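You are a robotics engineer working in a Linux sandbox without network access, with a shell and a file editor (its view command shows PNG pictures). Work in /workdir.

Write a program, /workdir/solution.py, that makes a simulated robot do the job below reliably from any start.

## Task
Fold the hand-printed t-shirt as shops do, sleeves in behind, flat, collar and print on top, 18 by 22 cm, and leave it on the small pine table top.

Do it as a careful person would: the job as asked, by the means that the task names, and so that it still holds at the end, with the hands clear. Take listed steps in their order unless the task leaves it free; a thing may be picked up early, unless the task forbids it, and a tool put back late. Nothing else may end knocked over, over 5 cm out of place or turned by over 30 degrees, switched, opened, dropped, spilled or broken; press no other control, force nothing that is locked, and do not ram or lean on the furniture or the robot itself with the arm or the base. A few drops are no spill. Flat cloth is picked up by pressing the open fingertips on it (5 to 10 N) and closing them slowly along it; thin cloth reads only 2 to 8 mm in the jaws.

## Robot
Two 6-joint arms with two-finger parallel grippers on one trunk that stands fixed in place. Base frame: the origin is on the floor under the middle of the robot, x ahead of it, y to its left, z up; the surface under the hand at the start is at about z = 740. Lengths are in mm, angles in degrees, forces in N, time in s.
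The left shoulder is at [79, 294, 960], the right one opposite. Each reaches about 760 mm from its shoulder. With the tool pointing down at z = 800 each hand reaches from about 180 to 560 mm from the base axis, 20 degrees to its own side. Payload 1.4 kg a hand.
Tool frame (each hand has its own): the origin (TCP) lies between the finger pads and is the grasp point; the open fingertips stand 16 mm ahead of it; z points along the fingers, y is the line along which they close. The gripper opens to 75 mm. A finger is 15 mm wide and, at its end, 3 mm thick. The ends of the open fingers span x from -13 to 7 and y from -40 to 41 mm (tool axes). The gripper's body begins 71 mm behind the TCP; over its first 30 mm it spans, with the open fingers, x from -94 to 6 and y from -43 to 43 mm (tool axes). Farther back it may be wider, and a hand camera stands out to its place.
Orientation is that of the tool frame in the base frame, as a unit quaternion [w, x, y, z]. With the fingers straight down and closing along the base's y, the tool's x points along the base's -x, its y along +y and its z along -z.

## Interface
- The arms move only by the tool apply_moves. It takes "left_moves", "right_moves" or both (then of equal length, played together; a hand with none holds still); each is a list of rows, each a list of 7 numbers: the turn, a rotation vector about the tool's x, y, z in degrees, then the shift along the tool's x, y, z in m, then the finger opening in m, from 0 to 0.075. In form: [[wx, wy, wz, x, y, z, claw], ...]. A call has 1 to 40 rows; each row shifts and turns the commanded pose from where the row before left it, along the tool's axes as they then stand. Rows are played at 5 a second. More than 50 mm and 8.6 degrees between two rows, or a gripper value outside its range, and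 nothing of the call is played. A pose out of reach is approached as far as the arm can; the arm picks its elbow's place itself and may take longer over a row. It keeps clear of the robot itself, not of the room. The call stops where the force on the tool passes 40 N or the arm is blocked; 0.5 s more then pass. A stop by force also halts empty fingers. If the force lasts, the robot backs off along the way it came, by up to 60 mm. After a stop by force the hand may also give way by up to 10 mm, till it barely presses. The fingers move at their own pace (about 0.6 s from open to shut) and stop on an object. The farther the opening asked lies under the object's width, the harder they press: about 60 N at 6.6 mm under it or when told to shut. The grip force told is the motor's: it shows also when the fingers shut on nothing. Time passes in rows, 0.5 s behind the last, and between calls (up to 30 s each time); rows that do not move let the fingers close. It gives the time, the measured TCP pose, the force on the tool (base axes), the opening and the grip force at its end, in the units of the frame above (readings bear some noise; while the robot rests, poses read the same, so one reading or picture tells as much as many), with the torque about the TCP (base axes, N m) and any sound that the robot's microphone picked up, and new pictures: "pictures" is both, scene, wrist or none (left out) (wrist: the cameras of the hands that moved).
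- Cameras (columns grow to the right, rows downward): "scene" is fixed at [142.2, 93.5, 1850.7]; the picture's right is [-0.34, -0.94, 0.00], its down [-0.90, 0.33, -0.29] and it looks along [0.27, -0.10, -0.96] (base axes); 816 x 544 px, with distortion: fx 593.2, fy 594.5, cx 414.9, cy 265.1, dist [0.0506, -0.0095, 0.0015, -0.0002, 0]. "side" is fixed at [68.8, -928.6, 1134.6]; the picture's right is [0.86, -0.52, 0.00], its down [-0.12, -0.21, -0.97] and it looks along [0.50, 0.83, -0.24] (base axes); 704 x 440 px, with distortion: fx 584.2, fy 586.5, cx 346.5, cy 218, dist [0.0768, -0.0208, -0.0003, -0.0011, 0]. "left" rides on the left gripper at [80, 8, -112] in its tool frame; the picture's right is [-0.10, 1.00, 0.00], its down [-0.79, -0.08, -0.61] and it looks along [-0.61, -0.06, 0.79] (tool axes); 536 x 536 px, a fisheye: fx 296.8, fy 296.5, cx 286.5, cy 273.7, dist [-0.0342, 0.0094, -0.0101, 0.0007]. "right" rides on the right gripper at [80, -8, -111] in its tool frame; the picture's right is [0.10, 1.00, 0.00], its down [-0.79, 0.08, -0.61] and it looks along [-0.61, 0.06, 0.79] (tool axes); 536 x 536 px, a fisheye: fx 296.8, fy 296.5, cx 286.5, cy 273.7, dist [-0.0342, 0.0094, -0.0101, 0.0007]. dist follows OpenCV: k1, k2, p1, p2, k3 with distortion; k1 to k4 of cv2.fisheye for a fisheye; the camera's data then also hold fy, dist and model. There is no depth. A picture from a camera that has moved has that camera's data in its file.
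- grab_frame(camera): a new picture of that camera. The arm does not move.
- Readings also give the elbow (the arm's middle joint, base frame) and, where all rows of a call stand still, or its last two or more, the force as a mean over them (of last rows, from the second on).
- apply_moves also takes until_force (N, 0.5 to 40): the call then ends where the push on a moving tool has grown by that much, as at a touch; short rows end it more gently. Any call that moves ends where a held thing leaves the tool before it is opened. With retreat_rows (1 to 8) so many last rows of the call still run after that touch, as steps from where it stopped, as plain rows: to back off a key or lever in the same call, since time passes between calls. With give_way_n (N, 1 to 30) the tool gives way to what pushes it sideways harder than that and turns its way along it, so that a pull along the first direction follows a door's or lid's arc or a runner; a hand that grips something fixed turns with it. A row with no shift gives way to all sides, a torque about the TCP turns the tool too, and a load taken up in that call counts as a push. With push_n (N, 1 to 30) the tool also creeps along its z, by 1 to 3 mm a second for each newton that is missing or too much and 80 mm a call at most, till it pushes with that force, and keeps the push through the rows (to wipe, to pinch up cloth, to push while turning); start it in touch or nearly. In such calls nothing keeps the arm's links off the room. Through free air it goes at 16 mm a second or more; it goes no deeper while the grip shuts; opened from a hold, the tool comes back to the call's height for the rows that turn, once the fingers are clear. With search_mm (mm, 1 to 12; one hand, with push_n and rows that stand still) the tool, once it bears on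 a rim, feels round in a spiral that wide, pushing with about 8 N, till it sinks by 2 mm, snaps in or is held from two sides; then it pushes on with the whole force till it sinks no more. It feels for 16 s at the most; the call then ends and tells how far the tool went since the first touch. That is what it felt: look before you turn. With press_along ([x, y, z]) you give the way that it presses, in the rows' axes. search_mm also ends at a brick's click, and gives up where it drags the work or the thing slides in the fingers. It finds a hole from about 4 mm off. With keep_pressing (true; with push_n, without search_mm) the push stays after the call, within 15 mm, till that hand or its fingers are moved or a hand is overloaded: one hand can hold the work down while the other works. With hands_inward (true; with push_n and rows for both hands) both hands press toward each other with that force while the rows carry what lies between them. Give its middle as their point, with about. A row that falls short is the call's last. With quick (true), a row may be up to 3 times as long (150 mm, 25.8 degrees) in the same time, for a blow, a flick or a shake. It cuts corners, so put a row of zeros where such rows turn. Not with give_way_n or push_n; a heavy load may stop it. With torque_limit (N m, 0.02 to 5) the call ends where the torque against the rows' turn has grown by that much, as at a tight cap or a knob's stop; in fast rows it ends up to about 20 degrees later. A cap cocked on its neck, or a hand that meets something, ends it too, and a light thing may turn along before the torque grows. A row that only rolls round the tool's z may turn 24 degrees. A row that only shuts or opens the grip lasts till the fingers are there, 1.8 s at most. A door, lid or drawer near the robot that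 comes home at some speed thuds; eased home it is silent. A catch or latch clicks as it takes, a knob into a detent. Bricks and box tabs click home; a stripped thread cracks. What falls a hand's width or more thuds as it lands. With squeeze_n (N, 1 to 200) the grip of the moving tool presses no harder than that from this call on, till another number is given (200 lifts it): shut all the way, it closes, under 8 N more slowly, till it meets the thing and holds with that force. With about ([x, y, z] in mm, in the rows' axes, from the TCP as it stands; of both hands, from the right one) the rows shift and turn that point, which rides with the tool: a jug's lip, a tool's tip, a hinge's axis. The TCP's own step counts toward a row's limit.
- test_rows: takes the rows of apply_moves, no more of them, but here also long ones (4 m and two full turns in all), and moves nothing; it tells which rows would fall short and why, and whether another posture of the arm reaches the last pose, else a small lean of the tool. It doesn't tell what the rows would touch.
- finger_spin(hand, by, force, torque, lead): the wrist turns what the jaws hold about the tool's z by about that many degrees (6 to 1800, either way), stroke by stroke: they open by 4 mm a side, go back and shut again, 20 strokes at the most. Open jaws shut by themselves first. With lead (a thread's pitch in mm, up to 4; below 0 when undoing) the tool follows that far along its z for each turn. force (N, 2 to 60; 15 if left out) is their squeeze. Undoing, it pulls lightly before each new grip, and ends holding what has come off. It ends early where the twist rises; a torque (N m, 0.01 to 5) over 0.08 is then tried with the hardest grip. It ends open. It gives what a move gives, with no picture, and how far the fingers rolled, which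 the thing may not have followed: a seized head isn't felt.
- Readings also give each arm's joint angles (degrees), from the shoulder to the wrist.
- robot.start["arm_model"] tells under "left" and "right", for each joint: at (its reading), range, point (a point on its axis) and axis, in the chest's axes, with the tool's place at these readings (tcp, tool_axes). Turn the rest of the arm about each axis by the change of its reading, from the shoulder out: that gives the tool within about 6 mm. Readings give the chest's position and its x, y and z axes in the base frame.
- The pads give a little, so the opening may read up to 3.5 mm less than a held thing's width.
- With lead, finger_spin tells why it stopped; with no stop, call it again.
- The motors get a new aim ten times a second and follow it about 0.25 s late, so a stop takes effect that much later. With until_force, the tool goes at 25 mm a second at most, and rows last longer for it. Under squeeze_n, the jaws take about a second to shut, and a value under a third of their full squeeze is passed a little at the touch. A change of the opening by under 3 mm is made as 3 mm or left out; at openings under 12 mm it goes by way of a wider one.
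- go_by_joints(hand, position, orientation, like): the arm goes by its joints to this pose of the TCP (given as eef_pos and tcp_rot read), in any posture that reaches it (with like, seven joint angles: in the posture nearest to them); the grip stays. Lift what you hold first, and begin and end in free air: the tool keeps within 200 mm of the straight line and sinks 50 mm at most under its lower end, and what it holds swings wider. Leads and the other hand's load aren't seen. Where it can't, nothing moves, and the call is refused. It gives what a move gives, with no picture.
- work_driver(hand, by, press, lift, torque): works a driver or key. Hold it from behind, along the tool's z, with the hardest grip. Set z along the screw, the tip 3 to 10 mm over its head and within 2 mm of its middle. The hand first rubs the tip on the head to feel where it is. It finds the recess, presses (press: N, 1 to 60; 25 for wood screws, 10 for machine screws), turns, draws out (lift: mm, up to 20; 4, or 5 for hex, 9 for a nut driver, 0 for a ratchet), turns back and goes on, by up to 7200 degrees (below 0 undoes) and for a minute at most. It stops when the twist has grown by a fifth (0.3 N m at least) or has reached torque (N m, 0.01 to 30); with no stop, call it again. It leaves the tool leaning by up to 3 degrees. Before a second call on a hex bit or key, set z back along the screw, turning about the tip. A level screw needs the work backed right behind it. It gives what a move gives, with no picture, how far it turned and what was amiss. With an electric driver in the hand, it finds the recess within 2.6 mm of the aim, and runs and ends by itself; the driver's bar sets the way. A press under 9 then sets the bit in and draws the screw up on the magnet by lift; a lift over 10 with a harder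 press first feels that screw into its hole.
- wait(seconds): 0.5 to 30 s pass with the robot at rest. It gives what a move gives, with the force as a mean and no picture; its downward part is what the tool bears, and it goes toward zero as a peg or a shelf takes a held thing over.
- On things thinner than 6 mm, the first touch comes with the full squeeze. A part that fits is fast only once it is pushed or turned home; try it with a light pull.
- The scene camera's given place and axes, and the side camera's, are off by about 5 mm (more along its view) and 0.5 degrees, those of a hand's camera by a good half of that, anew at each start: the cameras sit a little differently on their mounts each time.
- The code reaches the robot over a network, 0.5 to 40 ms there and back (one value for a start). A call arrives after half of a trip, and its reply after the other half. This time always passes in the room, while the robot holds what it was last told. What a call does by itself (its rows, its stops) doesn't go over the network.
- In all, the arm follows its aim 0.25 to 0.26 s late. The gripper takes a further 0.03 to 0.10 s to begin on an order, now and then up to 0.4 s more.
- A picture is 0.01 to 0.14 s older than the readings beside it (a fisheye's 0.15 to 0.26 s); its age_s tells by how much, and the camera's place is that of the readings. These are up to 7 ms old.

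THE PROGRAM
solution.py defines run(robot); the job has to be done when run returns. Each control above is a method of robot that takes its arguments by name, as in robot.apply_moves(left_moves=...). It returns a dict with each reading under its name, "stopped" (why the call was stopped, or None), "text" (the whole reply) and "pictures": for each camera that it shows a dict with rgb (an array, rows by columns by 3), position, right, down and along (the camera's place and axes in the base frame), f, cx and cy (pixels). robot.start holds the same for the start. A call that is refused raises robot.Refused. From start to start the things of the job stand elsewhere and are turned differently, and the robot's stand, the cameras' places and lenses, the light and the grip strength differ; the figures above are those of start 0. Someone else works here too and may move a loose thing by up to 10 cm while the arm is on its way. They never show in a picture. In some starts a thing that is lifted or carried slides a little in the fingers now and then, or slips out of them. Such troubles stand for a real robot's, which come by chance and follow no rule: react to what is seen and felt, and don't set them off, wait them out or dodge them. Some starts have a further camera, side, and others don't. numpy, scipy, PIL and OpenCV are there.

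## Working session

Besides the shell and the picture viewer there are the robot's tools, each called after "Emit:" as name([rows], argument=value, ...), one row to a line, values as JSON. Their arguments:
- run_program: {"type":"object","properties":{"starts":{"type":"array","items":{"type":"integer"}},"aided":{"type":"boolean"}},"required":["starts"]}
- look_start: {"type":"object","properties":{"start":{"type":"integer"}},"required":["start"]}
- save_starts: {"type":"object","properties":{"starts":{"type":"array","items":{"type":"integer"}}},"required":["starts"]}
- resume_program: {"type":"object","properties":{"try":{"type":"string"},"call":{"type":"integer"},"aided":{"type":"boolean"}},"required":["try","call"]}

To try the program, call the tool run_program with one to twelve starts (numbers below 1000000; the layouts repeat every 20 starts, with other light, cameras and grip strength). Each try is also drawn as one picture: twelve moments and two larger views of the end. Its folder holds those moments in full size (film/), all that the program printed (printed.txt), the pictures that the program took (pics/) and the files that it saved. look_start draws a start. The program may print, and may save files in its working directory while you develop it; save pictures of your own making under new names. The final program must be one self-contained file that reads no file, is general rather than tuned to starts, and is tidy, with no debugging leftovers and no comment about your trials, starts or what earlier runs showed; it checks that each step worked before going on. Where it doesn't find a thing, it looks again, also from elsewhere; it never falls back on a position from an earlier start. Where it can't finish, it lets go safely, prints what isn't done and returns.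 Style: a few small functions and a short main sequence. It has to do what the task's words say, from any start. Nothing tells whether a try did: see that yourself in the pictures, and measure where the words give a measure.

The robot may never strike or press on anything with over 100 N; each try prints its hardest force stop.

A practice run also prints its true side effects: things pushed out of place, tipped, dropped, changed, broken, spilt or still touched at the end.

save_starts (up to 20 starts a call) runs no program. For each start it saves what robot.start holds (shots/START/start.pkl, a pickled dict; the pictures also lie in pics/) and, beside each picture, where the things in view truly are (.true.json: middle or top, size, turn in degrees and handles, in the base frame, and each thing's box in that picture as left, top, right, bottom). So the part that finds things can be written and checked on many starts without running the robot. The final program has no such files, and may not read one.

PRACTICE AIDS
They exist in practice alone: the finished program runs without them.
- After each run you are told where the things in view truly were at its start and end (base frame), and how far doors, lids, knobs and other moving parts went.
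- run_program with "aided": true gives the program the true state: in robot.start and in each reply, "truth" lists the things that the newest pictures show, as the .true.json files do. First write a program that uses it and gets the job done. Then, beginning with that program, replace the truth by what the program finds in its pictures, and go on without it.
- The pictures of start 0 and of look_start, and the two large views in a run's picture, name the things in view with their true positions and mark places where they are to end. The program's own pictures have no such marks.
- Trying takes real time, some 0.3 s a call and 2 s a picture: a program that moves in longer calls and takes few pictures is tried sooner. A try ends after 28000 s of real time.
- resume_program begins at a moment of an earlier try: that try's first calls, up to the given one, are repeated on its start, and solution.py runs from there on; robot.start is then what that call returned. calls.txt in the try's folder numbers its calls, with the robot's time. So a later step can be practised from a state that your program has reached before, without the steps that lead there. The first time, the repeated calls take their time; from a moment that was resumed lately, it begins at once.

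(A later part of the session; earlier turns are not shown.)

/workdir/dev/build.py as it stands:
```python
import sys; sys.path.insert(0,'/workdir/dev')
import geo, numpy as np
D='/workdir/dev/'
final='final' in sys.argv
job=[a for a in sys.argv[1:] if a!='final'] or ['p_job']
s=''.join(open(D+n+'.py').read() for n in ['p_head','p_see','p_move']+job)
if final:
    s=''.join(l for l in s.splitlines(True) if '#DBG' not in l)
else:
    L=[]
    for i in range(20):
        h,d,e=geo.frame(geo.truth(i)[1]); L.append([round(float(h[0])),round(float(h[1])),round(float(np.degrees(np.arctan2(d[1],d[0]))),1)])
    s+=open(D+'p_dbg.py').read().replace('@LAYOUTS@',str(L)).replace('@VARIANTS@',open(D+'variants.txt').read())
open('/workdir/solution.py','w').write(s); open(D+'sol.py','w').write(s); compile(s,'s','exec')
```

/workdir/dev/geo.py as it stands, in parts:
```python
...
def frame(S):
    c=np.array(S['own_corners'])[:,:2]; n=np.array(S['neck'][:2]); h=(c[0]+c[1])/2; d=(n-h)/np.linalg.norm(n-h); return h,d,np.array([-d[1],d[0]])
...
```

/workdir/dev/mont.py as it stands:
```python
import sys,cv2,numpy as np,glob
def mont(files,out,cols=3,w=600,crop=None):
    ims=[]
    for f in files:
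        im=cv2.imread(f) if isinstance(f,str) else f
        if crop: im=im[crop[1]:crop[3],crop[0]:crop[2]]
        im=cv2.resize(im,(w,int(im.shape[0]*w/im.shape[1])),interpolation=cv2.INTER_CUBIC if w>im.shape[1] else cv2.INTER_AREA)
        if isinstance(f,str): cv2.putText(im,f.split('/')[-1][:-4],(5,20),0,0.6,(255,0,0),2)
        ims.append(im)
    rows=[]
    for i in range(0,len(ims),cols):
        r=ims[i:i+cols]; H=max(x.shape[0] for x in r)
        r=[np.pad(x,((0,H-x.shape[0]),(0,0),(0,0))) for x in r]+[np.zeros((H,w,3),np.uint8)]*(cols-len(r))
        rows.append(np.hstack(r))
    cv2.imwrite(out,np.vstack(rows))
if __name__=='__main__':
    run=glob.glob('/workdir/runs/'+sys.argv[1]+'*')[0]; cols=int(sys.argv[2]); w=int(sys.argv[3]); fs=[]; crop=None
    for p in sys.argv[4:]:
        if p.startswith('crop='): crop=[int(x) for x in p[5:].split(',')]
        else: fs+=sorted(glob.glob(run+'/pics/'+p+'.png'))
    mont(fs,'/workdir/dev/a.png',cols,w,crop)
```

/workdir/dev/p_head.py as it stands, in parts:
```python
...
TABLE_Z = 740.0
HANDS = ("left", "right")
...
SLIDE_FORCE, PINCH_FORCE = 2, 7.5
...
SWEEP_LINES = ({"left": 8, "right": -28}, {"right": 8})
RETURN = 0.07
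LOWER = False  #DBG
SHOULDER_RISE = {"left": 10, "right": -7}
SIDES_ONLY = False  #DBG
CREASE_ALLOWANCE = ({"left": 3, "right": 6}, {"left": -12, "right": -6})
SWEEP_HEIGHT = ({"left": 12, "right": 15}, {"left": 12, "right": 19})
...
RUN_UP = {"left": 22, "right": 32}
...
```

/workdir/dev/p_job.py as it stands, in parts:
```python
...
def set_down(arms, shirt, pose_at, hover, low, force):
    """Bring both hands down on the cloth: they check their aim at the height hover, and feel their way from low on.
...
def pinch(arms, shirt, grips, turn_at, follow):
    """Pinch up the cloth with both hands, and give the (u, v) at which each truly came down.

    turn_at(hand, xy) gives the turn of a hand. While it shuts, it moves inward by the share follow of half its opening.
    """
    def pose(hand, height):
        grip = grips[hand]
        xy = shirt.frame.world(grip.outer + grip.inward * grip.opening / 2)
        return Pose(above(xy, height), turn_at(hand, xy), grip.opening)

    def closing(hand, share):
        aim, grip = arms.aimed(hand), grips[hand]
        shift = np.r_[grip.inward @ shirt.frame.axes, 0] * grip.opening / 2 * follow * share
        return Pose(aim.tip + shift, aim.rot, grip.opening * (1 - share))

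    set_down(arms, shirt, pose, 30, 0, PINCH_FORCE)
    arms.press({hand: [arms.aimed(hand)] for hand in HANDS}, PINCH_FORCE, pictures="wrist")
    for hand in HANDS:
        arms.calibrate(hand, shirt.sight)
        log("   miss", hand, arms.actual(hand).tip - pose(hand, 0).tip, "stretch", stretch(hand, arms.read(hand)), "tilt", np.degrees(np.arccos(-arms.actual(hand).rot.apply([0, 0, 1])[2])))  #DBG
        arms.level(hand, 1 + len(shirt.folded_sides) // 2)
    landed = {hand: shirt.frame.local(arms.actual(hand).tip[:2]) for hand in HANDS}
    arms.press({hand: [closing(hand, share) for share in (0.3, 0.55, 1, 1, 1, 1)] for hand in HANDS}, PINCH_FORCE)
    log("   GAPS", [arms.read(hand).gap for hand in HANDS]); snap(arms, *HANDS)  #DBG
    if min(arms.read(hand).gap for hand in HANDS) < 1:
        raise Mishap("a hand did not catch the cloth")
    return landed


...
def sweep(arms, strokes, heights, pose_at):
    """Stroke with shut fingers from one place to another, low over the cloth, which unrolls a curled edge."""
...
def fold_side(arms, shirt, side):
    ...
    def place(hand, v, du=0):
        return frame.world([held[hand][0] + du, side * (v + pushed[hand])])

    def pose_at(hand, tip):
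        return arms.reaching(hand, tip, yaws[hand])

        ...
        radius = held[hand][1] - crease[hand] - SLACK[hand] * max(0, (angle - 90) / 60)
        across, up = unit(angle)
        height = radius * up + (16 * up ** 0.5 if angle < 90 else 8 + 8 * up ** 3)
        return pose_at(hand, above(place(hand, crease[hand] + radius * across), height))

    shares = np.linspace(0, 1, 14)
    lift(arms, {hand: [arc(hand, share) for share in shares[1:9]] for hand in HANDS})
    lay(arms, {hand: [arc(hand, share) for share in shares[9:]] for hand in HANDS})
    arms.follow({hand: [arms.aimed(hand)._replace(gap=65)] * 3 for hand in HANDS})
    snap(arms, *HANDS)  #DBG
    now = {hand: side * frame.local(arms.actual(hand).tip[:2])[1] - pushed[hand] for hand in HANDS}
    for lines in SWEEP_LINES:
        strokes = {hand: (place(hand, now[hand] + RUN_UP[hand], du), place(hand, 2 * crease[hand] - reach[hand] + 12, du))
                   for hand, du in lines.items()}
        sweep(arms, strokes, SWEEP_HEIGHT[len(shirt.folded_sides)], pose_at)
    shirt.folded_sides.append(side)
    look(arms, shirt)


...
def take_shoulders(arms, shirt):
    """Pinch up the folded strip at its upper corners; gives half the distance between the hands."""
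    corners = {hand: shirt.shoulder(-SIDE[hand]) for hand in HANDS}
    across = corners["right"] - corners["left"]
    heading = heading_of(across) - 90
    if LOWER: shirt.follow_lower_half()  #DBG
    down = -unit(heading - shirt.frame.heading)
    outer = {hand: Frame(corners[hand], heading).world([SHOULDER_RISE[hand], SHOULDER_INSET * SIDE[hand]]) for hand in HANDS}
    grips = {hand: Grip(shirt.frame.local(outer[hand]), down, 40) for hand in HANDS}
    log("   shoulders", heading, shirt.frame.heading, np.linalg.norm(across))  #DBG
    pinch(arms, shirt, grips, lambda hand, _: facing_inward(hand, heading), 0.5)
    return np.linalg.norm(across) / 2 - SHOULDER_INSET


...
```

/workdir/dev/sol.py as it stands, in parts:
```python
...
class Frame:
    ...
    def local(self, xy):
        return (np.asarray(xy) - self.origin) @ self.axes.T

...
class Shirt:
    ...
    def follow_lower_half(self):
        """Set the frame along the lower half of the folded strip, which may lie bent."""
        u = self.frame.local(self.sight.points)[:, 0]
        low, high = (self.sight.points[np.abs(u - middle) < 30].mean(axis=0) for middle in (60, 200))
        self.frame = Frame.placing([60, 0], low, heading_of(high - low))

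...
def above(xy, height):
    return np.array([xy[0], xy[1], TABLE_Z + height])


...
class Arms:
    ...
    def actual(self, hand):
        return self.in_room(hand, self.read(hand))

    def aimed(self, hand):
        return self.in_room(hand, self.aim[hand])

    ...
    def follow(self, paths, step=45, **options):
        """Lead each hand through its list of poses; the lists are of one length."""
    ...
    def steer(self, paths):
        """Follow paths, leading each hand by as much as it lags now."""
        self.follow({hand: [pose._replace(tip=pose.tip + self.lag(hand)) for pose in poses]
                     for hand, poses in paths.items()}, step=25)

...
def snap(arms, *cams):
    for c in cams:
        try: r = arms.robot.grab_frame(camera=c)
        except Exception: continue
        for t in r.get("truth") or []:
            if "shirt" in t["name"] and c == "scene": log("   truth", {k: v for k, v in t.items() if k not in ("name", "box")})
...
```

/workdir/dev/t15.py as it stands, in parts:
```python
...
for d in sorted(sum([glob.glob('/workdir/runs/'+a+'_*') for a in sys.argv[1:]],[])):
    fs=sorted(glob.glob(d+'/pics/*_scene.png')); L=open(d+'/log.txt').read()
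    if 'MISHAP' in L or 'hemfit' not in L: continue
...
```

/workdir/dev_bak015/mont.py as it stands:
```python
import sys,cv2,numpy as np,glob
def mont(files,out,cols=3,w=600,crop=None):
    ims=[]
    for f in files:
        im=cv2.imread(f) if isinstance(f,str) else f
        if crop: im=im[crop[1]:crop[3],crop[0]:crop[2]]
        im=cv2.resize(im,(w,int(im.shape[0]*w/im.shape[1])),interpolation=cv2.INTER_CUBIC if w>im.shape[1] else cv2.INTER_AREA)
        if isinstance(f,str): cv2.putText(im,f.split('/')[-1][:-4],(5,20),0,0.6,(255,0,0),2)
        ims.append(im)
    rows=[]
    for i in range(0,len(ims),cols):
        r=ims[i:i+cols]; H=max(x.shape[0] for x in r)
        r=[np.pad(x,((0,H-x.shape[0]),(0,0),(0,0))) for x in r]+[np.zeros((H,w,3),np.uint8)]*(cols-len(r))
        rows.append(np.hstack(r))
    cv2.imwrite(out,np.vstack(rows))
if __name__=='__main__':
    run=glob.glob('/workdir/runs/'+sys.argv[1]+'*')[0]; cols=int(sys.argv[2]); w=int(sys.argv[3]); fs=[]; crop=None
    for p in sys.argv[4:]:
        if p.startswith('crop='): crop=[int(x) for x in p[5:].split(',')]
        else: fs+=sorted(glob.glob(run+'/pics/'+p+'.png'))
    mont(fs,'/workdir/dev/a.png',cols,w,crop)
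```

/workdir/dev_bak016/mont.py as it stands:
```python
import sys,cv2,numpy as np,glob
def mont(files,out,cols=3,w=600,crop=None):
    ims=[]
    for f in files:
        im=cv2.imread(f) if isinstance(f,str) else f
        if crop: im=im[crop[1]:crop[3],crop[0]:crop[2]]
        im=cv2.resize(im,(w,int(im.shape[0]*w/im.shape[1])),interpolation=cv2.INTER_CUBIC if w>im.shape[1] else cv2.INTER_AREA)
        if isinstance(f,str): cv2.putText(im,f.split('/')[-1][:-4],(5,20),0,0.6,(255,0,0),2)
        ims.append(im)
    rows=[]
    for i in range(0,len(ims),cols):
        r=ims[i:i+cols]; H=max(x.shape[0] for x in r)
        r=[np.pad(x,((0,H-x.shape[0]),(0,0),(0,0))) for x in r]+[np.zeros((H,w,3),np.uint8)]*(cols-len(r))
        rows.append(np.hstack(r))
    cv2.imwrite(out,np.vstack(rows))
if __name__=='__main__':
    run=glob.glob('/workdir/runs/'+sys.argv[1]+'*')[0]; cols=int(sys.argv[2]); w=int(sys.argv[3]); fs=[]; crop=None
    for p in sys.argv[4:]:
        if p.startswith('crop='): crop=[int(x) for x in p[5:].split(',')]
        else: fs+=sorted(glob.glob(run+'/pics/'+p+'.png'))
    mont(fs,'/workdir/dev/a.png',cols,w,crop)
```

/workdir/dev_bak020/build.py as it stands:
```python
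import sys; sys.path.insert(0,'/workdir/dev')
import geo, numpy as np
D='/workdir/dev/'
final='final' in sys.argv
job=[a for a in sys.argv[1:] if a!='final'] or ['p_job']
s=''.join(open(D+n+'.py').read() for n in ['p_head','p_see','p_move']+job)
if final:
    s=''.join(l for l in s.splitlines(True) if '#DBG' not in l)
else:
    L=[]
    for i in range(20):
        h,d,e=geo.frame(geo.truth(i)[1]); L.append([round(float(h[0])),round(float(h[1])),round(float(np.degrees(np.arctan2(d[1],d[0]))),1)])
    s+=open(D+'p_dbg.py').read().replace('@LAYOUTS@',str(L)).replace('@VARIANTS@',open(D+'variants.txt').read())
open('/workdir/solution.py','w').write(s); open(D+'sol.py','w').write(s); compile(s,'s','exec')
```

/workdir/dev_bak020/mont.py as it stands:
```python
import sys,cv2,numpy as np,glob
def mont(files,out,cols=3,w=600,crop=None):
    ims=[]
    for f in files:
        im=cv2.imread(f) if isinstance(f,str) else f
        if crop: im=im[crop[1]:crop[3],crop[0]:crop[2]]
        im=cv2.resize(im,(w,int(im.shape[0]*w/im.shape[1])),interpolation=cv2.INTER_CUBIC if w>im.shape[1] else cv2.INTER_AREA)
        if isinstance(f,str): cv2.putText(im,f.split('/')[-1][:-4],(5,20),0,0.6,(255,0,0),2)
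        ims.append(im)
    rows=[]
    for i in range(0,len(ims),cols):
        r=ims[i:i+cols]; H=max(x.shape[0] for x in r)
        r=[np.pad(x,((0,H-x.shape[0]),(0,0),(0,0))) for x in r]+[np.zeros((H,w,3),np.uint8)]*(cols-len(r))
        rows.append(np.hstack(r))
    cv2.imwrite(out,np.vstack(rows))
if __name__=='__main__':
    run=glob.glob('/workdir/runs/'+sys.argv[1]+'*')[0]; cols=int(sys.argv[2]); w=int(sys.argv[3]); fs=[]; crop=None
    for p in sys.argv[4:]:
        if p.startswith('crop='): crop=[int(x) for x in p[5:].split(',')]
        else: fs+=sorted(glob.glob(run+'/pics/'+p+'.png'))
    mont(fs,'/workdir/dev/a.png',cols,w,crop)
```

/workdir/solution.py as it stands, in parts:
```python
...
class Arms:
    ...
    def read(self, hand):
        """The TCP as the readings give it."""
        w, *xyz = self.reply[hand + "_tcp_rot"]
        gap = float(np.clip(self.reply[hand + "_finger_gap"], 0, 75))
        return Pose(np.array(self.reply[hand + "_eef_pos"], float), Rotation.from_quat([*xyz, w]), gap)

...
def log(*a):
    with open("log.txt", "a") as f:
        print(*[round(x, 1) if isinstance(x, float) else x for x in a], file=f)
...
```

View /workdir/dev/b.png

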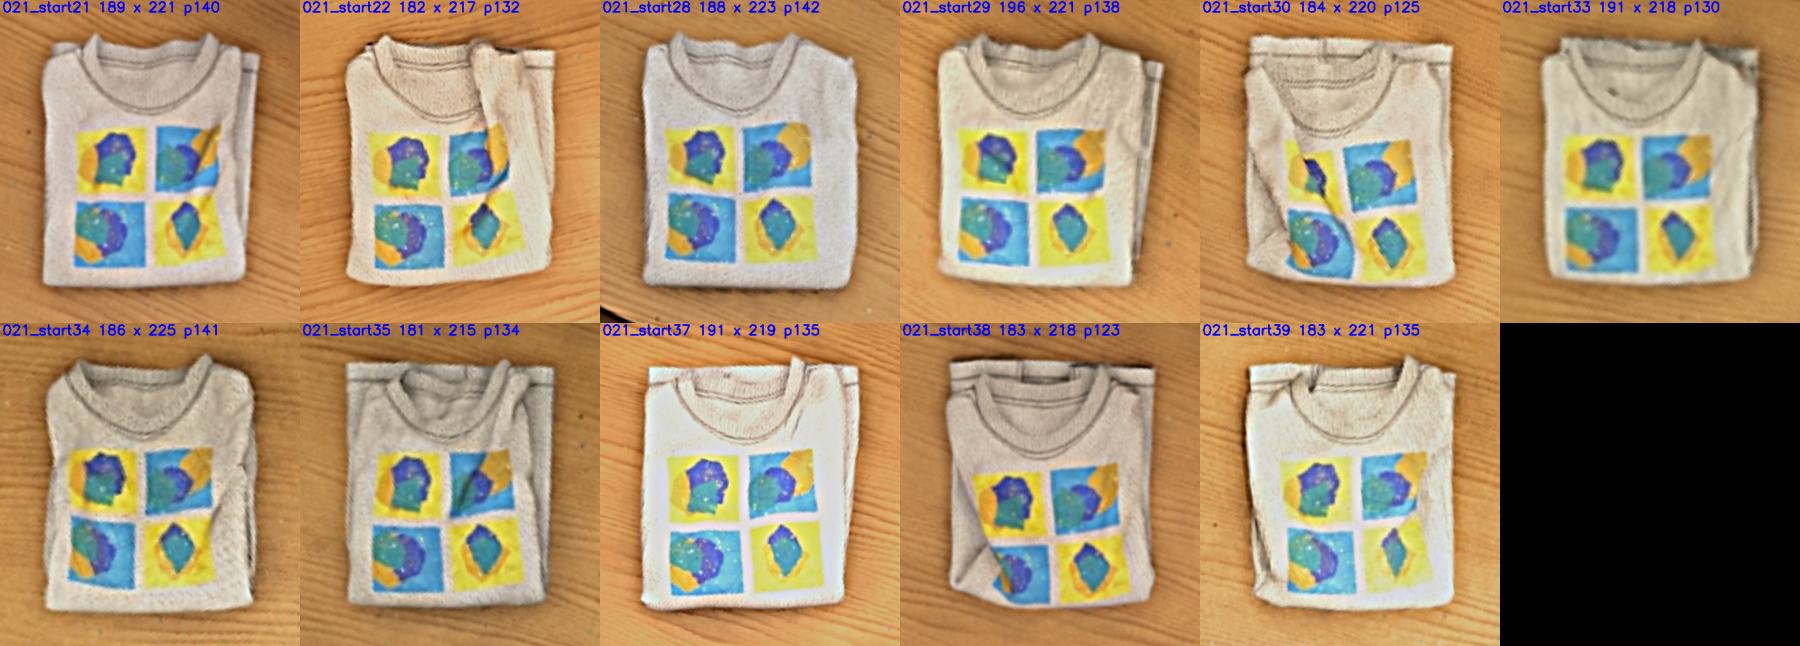

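View /workdir/dev/a.png

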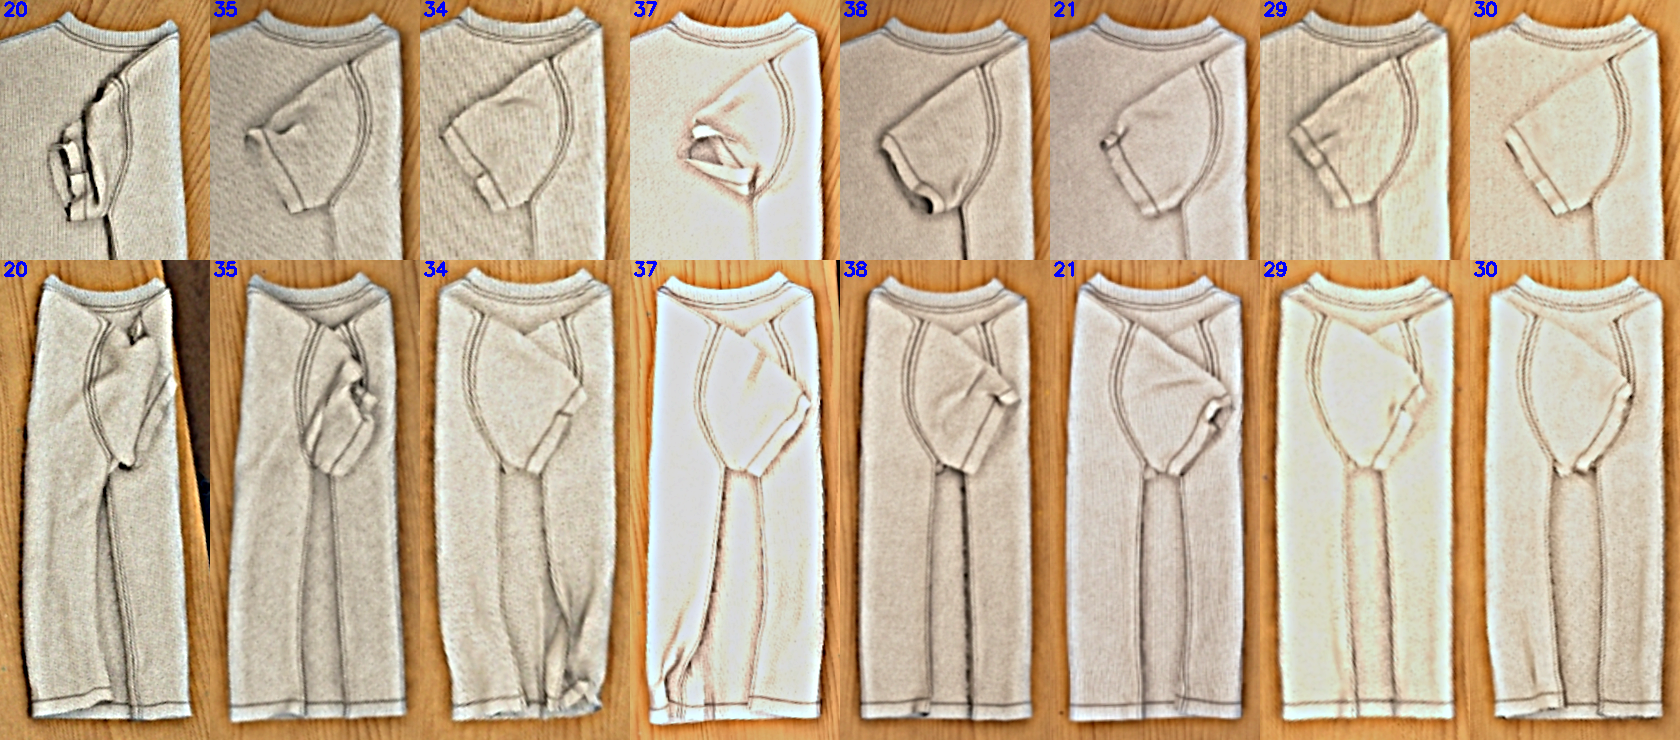

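```bash
cd /workdir; python3 - <<'E'
import sys,glob,cv2,numpy as np
sys.path.insert(0,'dev')
from mont import mont
ims=[]
for a,side in (('021_start20',0),('021_start20',1),('021_start35',1),('020_start21',1),('021_start37',0)):
    fs=sorted(glob.glob(f'runs/{a}/pics/*_right.png'))
    idx=[4,5,6,7] if side==0 else [11,12,13,14]
    for i in idx:
        im=cv2.imread(fs[i])[60:460,60:500]; g=cv2.GaussianBlur(im,(0,0),8); im=cv2.addWeighted(im,2.0,g,-1.1,0)
        cv2.putText(im,a+' '+fs[i][-13:-10],(4,16),0,0.6,(255,0,0),2); ims.append(im)
mont(ims,'dev/a.png',4,400)
E
```

```text
(no output)
```

View /workdir/dev/a.png

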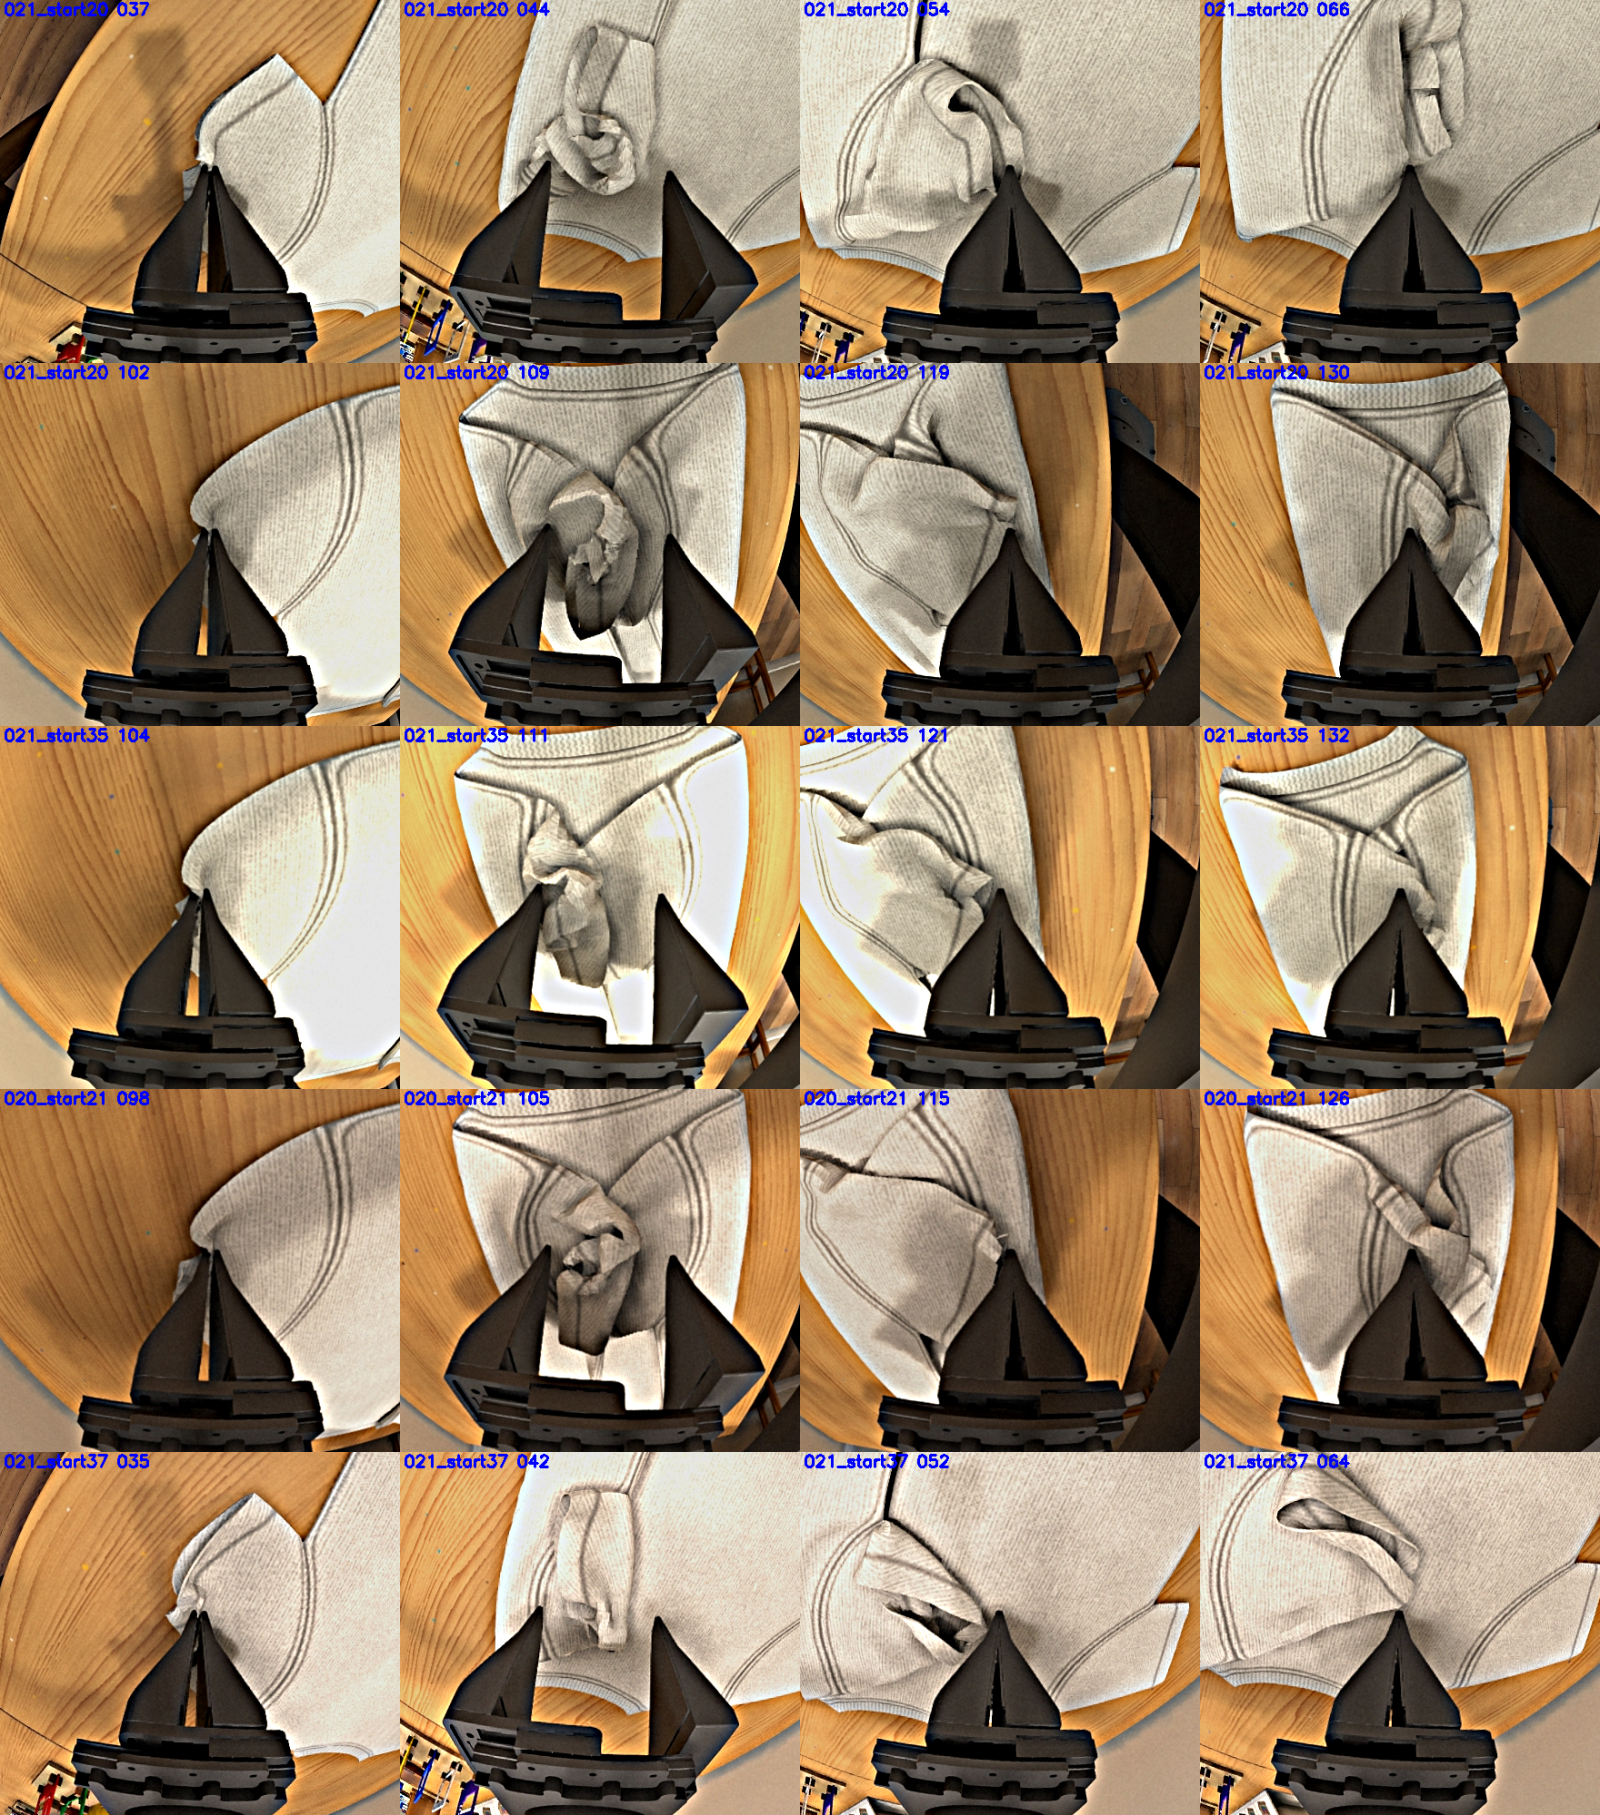

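```bash
cd /workdir; cat > dev/t19.py <<'E'
# right-hand pictures after a stroke: t19.py side which runs...
import sys,glob,cv2,numpy as np,re
sys.path.insert(0,'/workdir/dev')
from mont import mont
side,which=int(sys.argv[1]),int(sys.argv[2]); ims=[]
for r in sys.argv[3:]:
  for d in sorted(glob.glob(f'/workdir/runs/{r}_*')):
    fs=sorted(glob.glob(d+'/pics/*_right.png')); n=[int(f[-13:-10]) for f in fs]
    L=set(int(f[-12:-9]) for f in glob.glob(d+'/pics/*_left.png'))
    snaps=[f for f,k in zip(fs,n) if k-1 in L and k not in L]
    per=int(__import__('os').environ.get('PER',4))
    if 'MISHAP' in open(d+'/log.txt').read().split('GAPS')[0]: snaps=snaps[1:]
    f=snaps[side*per+which]
    im=cv2.imread(f)[(20 if side==0 else 60):(340 if side==0 else 380),60:380]; g=cv2.GaussianBlur(im,(0,0),8); im=cv2.addWeighted(im,2.0,g,-1.15,0)
    cv2.putText(im,d[-11:].replace('start',''),(4,16),0,0.6,(255,0,0),2); ims.append(im)
mont(ims,'/workdir/dev/a.png',8,235)
E
python3 dev/t19.py 1 2 020 021; cp dev/a.png dev/b.png; python3 dev/t19.py 0 2 020 021; grep -n "SWEEP\|du" runs/017_start20/solution.py | head
```

```text
37:SWEEP_HEIGHT = ({"left": 12, "right": 15}, {"left": 12, "right": 19})
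38:TOP_SWEEPS = ((34, 27), (27, 22))
733:    def place(hand, v, du=0):
734:        return frame.world([held[hand][0] + du, side * (v + pushed[hand])])
754:    sweep(arms, strokes, SWEEP_HEIGHT[len(shirt.folded_sides)], pose_at)
821:    for heights in TOP_SWEEPS:
922:VARIANTS = {2: {'TOP_SWEEPS': ((34, 34), (27, 22))}, 8: {'TOP_SWEEPS': ((34, 34), (27, 22))}, 16: {'TOP_SWEEPS': ((34, 34), (27, 22))}, 5: {'TOP_SWEEPS': ((34,), (27, 22))}, 7: {'TOP_SWEEPS': ((34,), (27, 22))}, 3: {'TOP_SWEEPS': ((34,), (27, 22))}}
```

View /workdir/dev/b.png

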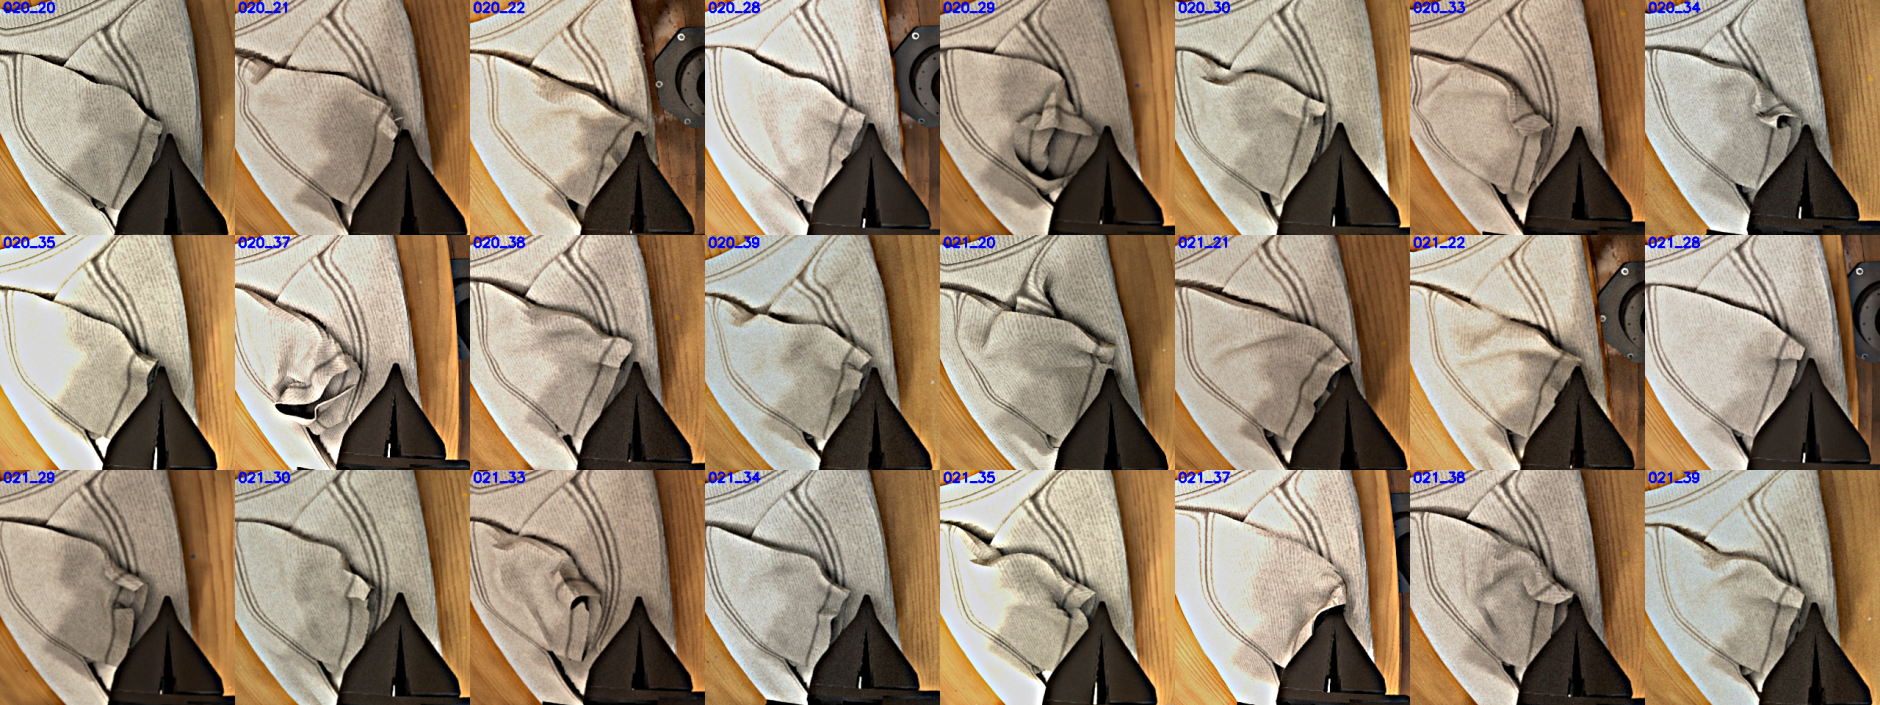

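View /workdir/dev/a.png

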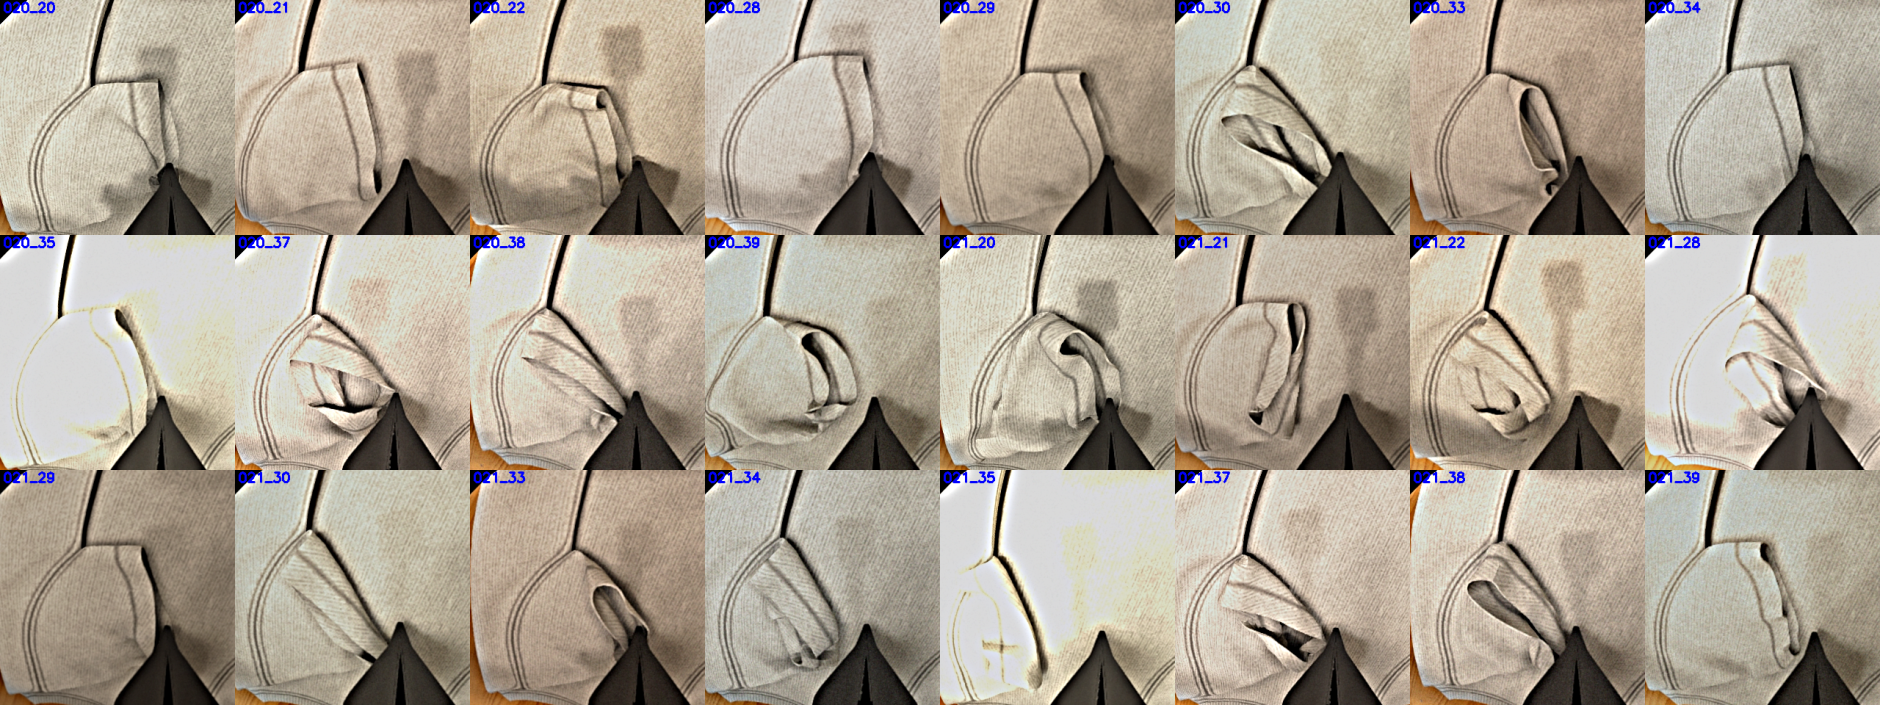

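```bash
cd /workdir; ls runs | sed 's/_start.*//' | uniq -c | tr '\n' ' '; for r in 003 005 006 007 008 009 010 011 012 013 014 015; do d=$(ls -d runs/${r}_* | head -1); echo "== $r"; grep -n -i -E "cuff.*(Grip|grip|\+|-)|^VARIANTS|LET_GO|^SLACK|^RELEASE" $d/solution.py | grep -v "self.cuff =\|\"\"\"" | cut -c1-420 | head -7; done
```

```text
      1 002       2 003       6 004      12 005       8 006       8 007       8 008       8 009       1 010       1 011       1 012       1 013      12 014      12 015      12 016      12 017      12 018      12 019      12 020      12 021 == 003
== 005
== 006
541:    d = -np.array([.246, .969]); sc, sy, ss = shirt.cuff + [2, 0] + d * (12 + sop / 2), H + 180 - 14 * -side * -1, d * sop / 2
== 007
521:    d = -np.array([.246, .969]); sc, sy, ss = shirt.cuff + [2, 0] + d * (12 + sop / 2), H + 180 - 14 * -side * -1, d * sop / 2
== 008
516:        d = -np.array([.246, .969]); sleeve = Grip((shirt.cuff + [2, 0] + 14 * d) * m, d * m, P["sop"])
518:        d = -np.array([.873, .487]); sleeve = Grip((shirt.cuff + [9, -3] + 20 * np.array([.487, -.873]) + 5 * d) * m, d * m, P["sop"])
== 009
532:    d = -np.array([.246, .969]); sleeve = Grip((shirt.cuff + [P["su"], 0] + P["inset"] * d) * m, d * m, P["sop"])
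557:            v1 = 2 * fold + moved[h] - (half, shirt.cuff[1])[h == "right"] + 12
== 010
532:    d = -np.array([.246, .969]); sleeve = Grip((shirt.cuff + [P["su"], 0] + P["inset"] * d) * m, d * m, P["sop"])
557:            v1 = 2 * fold + moved[h] - (half, shirt.cuff[1])[h == "right"] + 12
== 011
532:    d = -np.array([.246, .969]); sleeve = Grip((shirt.cuff + [P["su"], 0] + P["inset"] * d) * m, d * m, P["sop"])
557:            v1 = 2 * fold + moved[h] - (half, shirt.cuff[1])[h == "right"] + 12
== 012
533:    d = -np.array([.246, .969]); sleeve = Grip((shirt.cuff + [P["su"], 0] + P["inset"] * d) * m, d * m, P["sop"])
558:            v1 = 2 * fold + moved[h] - (half, shirt.cuff[1])[h == "right"] + 12
== 013
543:    d = -np.array([.246, .969]); sleeve = Grip((shirt.cuff + [P["su"], 0] + P["inset"] * d) * m, d * m, P["sop"])
568:            v1 = 2 * fold + moved[h] - (half, shirt.cuff[1])[h == "right"] + 12
== 014
34:LET_GO_ANGLE = {"left": 140, "right": 160}
35:SLACK = {"left": 14, "right": 24}
652:             "right": Grip((shirt.cuff + [6, 0] + 14 * up_the_sleeve) * mirror, up_the_sleeve * mirror, 40)}
669:        angle = share * LET_GO_ANGLE[hand]
724:def let_go(arms):
741:            let_go(arms)
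772:            let_go(arms)
== 015
36:LET_GO_ANGLE = {"left": 140, "right": 160}
37:SLACK = {"left": 14, "right": 24}
655:             "right": Grip((shirt.cuff + [6, 0] + 14 * up_the_sleeve) * mirror, up_the_sleeve * mirror, 40)}
673:        angle = share * LET_GO_ANGLE[hand]
731:def let_go(arms):
748:            let_go(arms)
778:            let_go(arms)
```

```bash
cd /workdir; for r in 007 008 009; do d=$(ls -d runs/${r}_* | head -1); echo "== $r"; grep -n -A12 -E "^(P|VAR[A-Z]*|BASE|PARAMS|V) ?=" $d/solution.py | cut -c1-260 | head -24; done; sed -n 526,570p $(ls -d runs/009_* | head -1)/solution.py | cut -c1-220
```

```text
== 007
== 008
== 009
                    for s in (0.3, 0.55, 1, 1)] for h, g in grips.items()}, force, pictures="wrist")
    log("   GAPS", [arms.read(h).gap for h in HANDS], "moved", [round(float((F.local(arms.actual(h).tip[:2]) - F.local(centre[h])) @ g.inward)) for h, g in grips.items()])

def flap(arms, shirt, side, P, fold=90):
    F = shirt.frame; m = np.array([1, side]); half = shirt.half
    hem = Grip(np.array([P["hu"], half - 5]) * m, np.array([0, -1.]) * m, P["op"])
    d = -np.array([.246, .969]); sleeve = Grip((shirt.cuff + [P["su"], 0] + P["inset"] * d) * m, d * m, P["sop"])
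    grips = {"left": hem, "right": sleeve}
    yaws = {}
    for h, g in grips.items():
        y = heading_of(g.inward @ F.axes) + 90
        mid = -50 if h == "left" else 50
        yaws[h] = mid + (y - mid + 90) % 180 - 90
    pinch(arms, shirt, grips, {h: upright(h, F.world(g.edge + g.inward * g.opening / 2), yaws[h]) for h, g in grips.items()})
    # the cloth under the inner finger has moved with it
    held = {h: g.edge + g.inward * g.opening for h, g in grips.items()}
    moved = {h: side * (F.local(arms.actual(h).tip[:2])[1] - held[h][1]) for h in HANDS}
    def arc(h, s):
        u, v = held[h]; r = abs(v) - fold
        a = s * P["angle"][h == "right"]
        rad = r - P["slack"][h == "right"] * max(0, (a - 90) / 60)
        xy = F.world([u, side * (fold + moved[h] + rad * np.cos(np.radians(a)))])
        tip = above(xy, rad * np.sin(np.radians(a)) + (P["up"] * np.sin(np.radians(a)) ** .5 if a < 90 else 8 + (P["up"] - 8) * np.sin(np.radians(a)) ** 3))
        return reaching(h, tip, yaws[h], 0)
    try:
        arms.follow({h: [arc(h, s) for s in np.linspace(0, 1, 14)[1:]] for h in HANDS}, pictures="both")
    except Trouble as t: log("TROUBLE", t)
    arms.move({h: arms.aimed(h)._replace(gap=65) for h in HANDS}, pictures="wrist")
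    if P["sweep"]:
        v0 = {h: F.local(arms.actual(h).tip[:2])[1] * side + (22, 32)[h == "right"] for h in HANDS}
        def swept(h, s, up=0):
            v1 = 2 * fold + moved[h] - (half, shirt.cuff[1])[h == "right"] + 12
            return reaching(h, above(F.world([held[h][0] + 8, side * (v0[h] + (v1 - v0[h]) * s)]), up + P["sweep"][h == "right"] + (P["more"] if side > 0 and h == "right" else 0)), yaws[h], 0)
        arms.move({h: arms.aimed(h)._replace(tip=above(arms.aimed(h).tip, 65)) for h in HANDS})
        arms.move({h: swept(h, 0, 45) for h in HANDS})
        arms.settle({h: swept(h, 0) for h in HANDS}, pictures="wrist")
        bias = {h: arms.aimed(h).tip[2] - arms.actual(h).tip[2] for h in HANDS}
        arms.follow({h: [swept(h, s, bias[h] / 2) for s in np.linspace(0, 1, 7)[1:]] for h in HANDS}, pictures="wrist")
    arms.move({h: arms.aimed(h)._replace(tip=above(arms.aimed(h).tip, 75)) for h in HANDS})
    shirt.folds[side] = fold
    look(arms, shirt)

def halve(arms, shirt, P):
    F = shirt.frame
    side = {"left": -1, "right": 1}
```

```bash
cd /workdir; for r in 007 008 009; do d=$(ls -d runs/${r}_* | head -1); echo "== $r"; sed -n '/^def run/,$p' $d/solution.py | grep -E "dict\(|sop" | cut -c1-300 | head -12; done; ls runs/009_*/ -d; ls -d runs/008_*
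```

```text
== 007
    L, R, force, spread, mode, op, sop = {
    d = -np.array([.246, .969]); sc, sy, ss = shirt.cuff + [2, 0] + d * (12 + sop / 2), H + 180 - 14 * -side * -1, d * sop / 2
    grips = {"left": (F.world(hc * m), hy, op, (hs * m) @ F.axes), "right": (F.world(sc * m), sy, sop, (ss * m) @ F.axes)}
== 008
    base = dict(hem="across", op=30, sleeve="corner", sop=45, angle=(135, 150), slack=14, up=20, roll=0, sweep=0)
    P = base | {0: dict(), 1: dict(sweep=18), 3: dict(angle=(115, 130)), 4: dict(roll=35), 5: dict(sleeve="top", sop=32, op=24),
                6: dict(sleeve="top", sop=32, swing=70, op=36), 7: dict(hem="along", op=28, sleeve="top", sop=40, sweep=18),
                10: dict(angle=(160, 165), roll=35, sweep=18)}[k]
== 009
    base = dict(op=30, hu=18, sop=42, su=2, inset=12, angle=(140, 160), slack=(14, 24), up=16, sweep=(14, 13), more=7,
    P = base | {0: dict(), 1: dict(sweep=0, fop=50), 3: dict(sweep=(17, 16), uin=18, fop=45), 4: dict(hu=30, sweep=(12, 11), fop=60, fangle=155),
                5: dict(sh="side", uin=40, op=34, inset=8), 6: dict(su=8, inset=16, sop=38, fop=32),
                7: dict(hu=45, su=8, inset=16, sh="side", uin=36, fop=30), 10: dict(angle=(160, 168), uin=18, fop=35, fangle=155)}[k]
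runs/009_start0/
runs/009_start1/
runs/009_start10/
runs/009_start3/
runs/009_start4/
runs/009_start5/
runs/009_start6/
runs/009_start7/
runs/008_start0
runs/008_start1
runs/008_start10
runs/008_start3
runs/008_start4
runs/008_start5
runs/008_start6
runs/008_start7
```

```bash
cd /workdir; python3 - <<'E'
p='dev/p_job.py'; s=open(p).read()
s=s.replace("+ 14 * up_the_sleeve) * mirror, up_the_sleeve * mirror, 40)}","+ BITE[0] * up_the_sleeve) * mirror, up_the_sleeve * mirror, BITE[1])}")
old=s[s.index("    arms.follow({hand: [arms.aimed(hand)._replace(gap=65)] * 3"):s.index("    shirt.folded_sides.append(side)")]
new='''    arms.follow({hand: [arms.aimed(hand)._replace(gap=THROUGH or 65)] * 3 for hand in HANDS})
    snap(arms, *HANDS)  #DBG
    now = {hand: side * frame.local(arms.actual(hand).tip[:2])[1] - pushed[hand] for hand in HANDS}
    if THROUGH:
        def on(hand, share, rise=0):
            v = now[hand] + share * (2 * crease[hand] - reach[hand] - now[hand])
            pose = pose_at(hand, above(place(hand, v), SWEEP_HEIGHT[len(shirt.folded_sides)][hand] + rise))
            return pose._replace(tip=pose.tip + [0, 0, THROUGH / 2 * abs(pose.rot.apply([0, 1, 0])[2])], gap=THROUGH)
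        for way in ([(0.1, 8), (0.2, 3)], [(0.4, 0), (0.6, 0)], [(0.8, 0), (1, 0), (1, 0)]):
            arms.steer({hand: [on(hand, *point) for point in way] for hand in HANDS})
            log("   sweepz", np.array([arms.actual(hand).tip[2] - TABLE_Z for hand in HANDS]))  #DBG
        snap(arms, *HANDS)  #DBG
        arms.steer({hand: [on(hand, 0.9, 10), on(hand, 0.9, 35)] for hand in HANDS})
    for lines in SWEEP_LINES:
        strokes = {hand: (place(hand, now[hand] + RUN_UP[hand], du), place(hand, 2 * crease[hand] - reach[hand] + 12, du))
                   for hand, du in lines.items()}
        sweep(arms, strokes, SWEEP_HEIGHT[len(shirt.folded_sides)], pose_at)
'''
s=s.replace(old,new)
s=s.replace("    if LOWER: shirt.follow_lower_half()  #DBG\n","    shirt.follow_lower_half()\n")
s=s.replace("set_down(arms, shirt, pose, 30, 0, PINCH_FORCE)","set_down(arms, shirt, pose, 30, 8, PINCH_FORCE)")
open(p,'w').write(s)
p='dev/p_head.py'; s=open(p).read()
s=s.replace('LOWER = False  #DBG\n','BITE, THROUGH = (14, 40), 0\n').replace("SIDES_ONLY = False","SIDES_ONLY = True")
open(p,'w').write(s)
one=({"left":8,"right":-14},)
V1=dict(BITE=(4,28),SWEEP_LINES=one);V2=dict(BITE=(4,28),THROUGH=22,SWEEP_LINES=());V3=dict(THROUGH=22,SWEEP_LINES=());V4=dict(BITE=(-3,32),SWEEP_LINES=one)
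open('dev/variants.txt','w').write(str({0:V1,8:V1,10:V1, 17:V2,2:V2,1:V2, 18:V3,15:V3,9:V3, 13:V4,14:V4,19:V4}))
E
python3 dev/build.py
```

```text
(no output)
```

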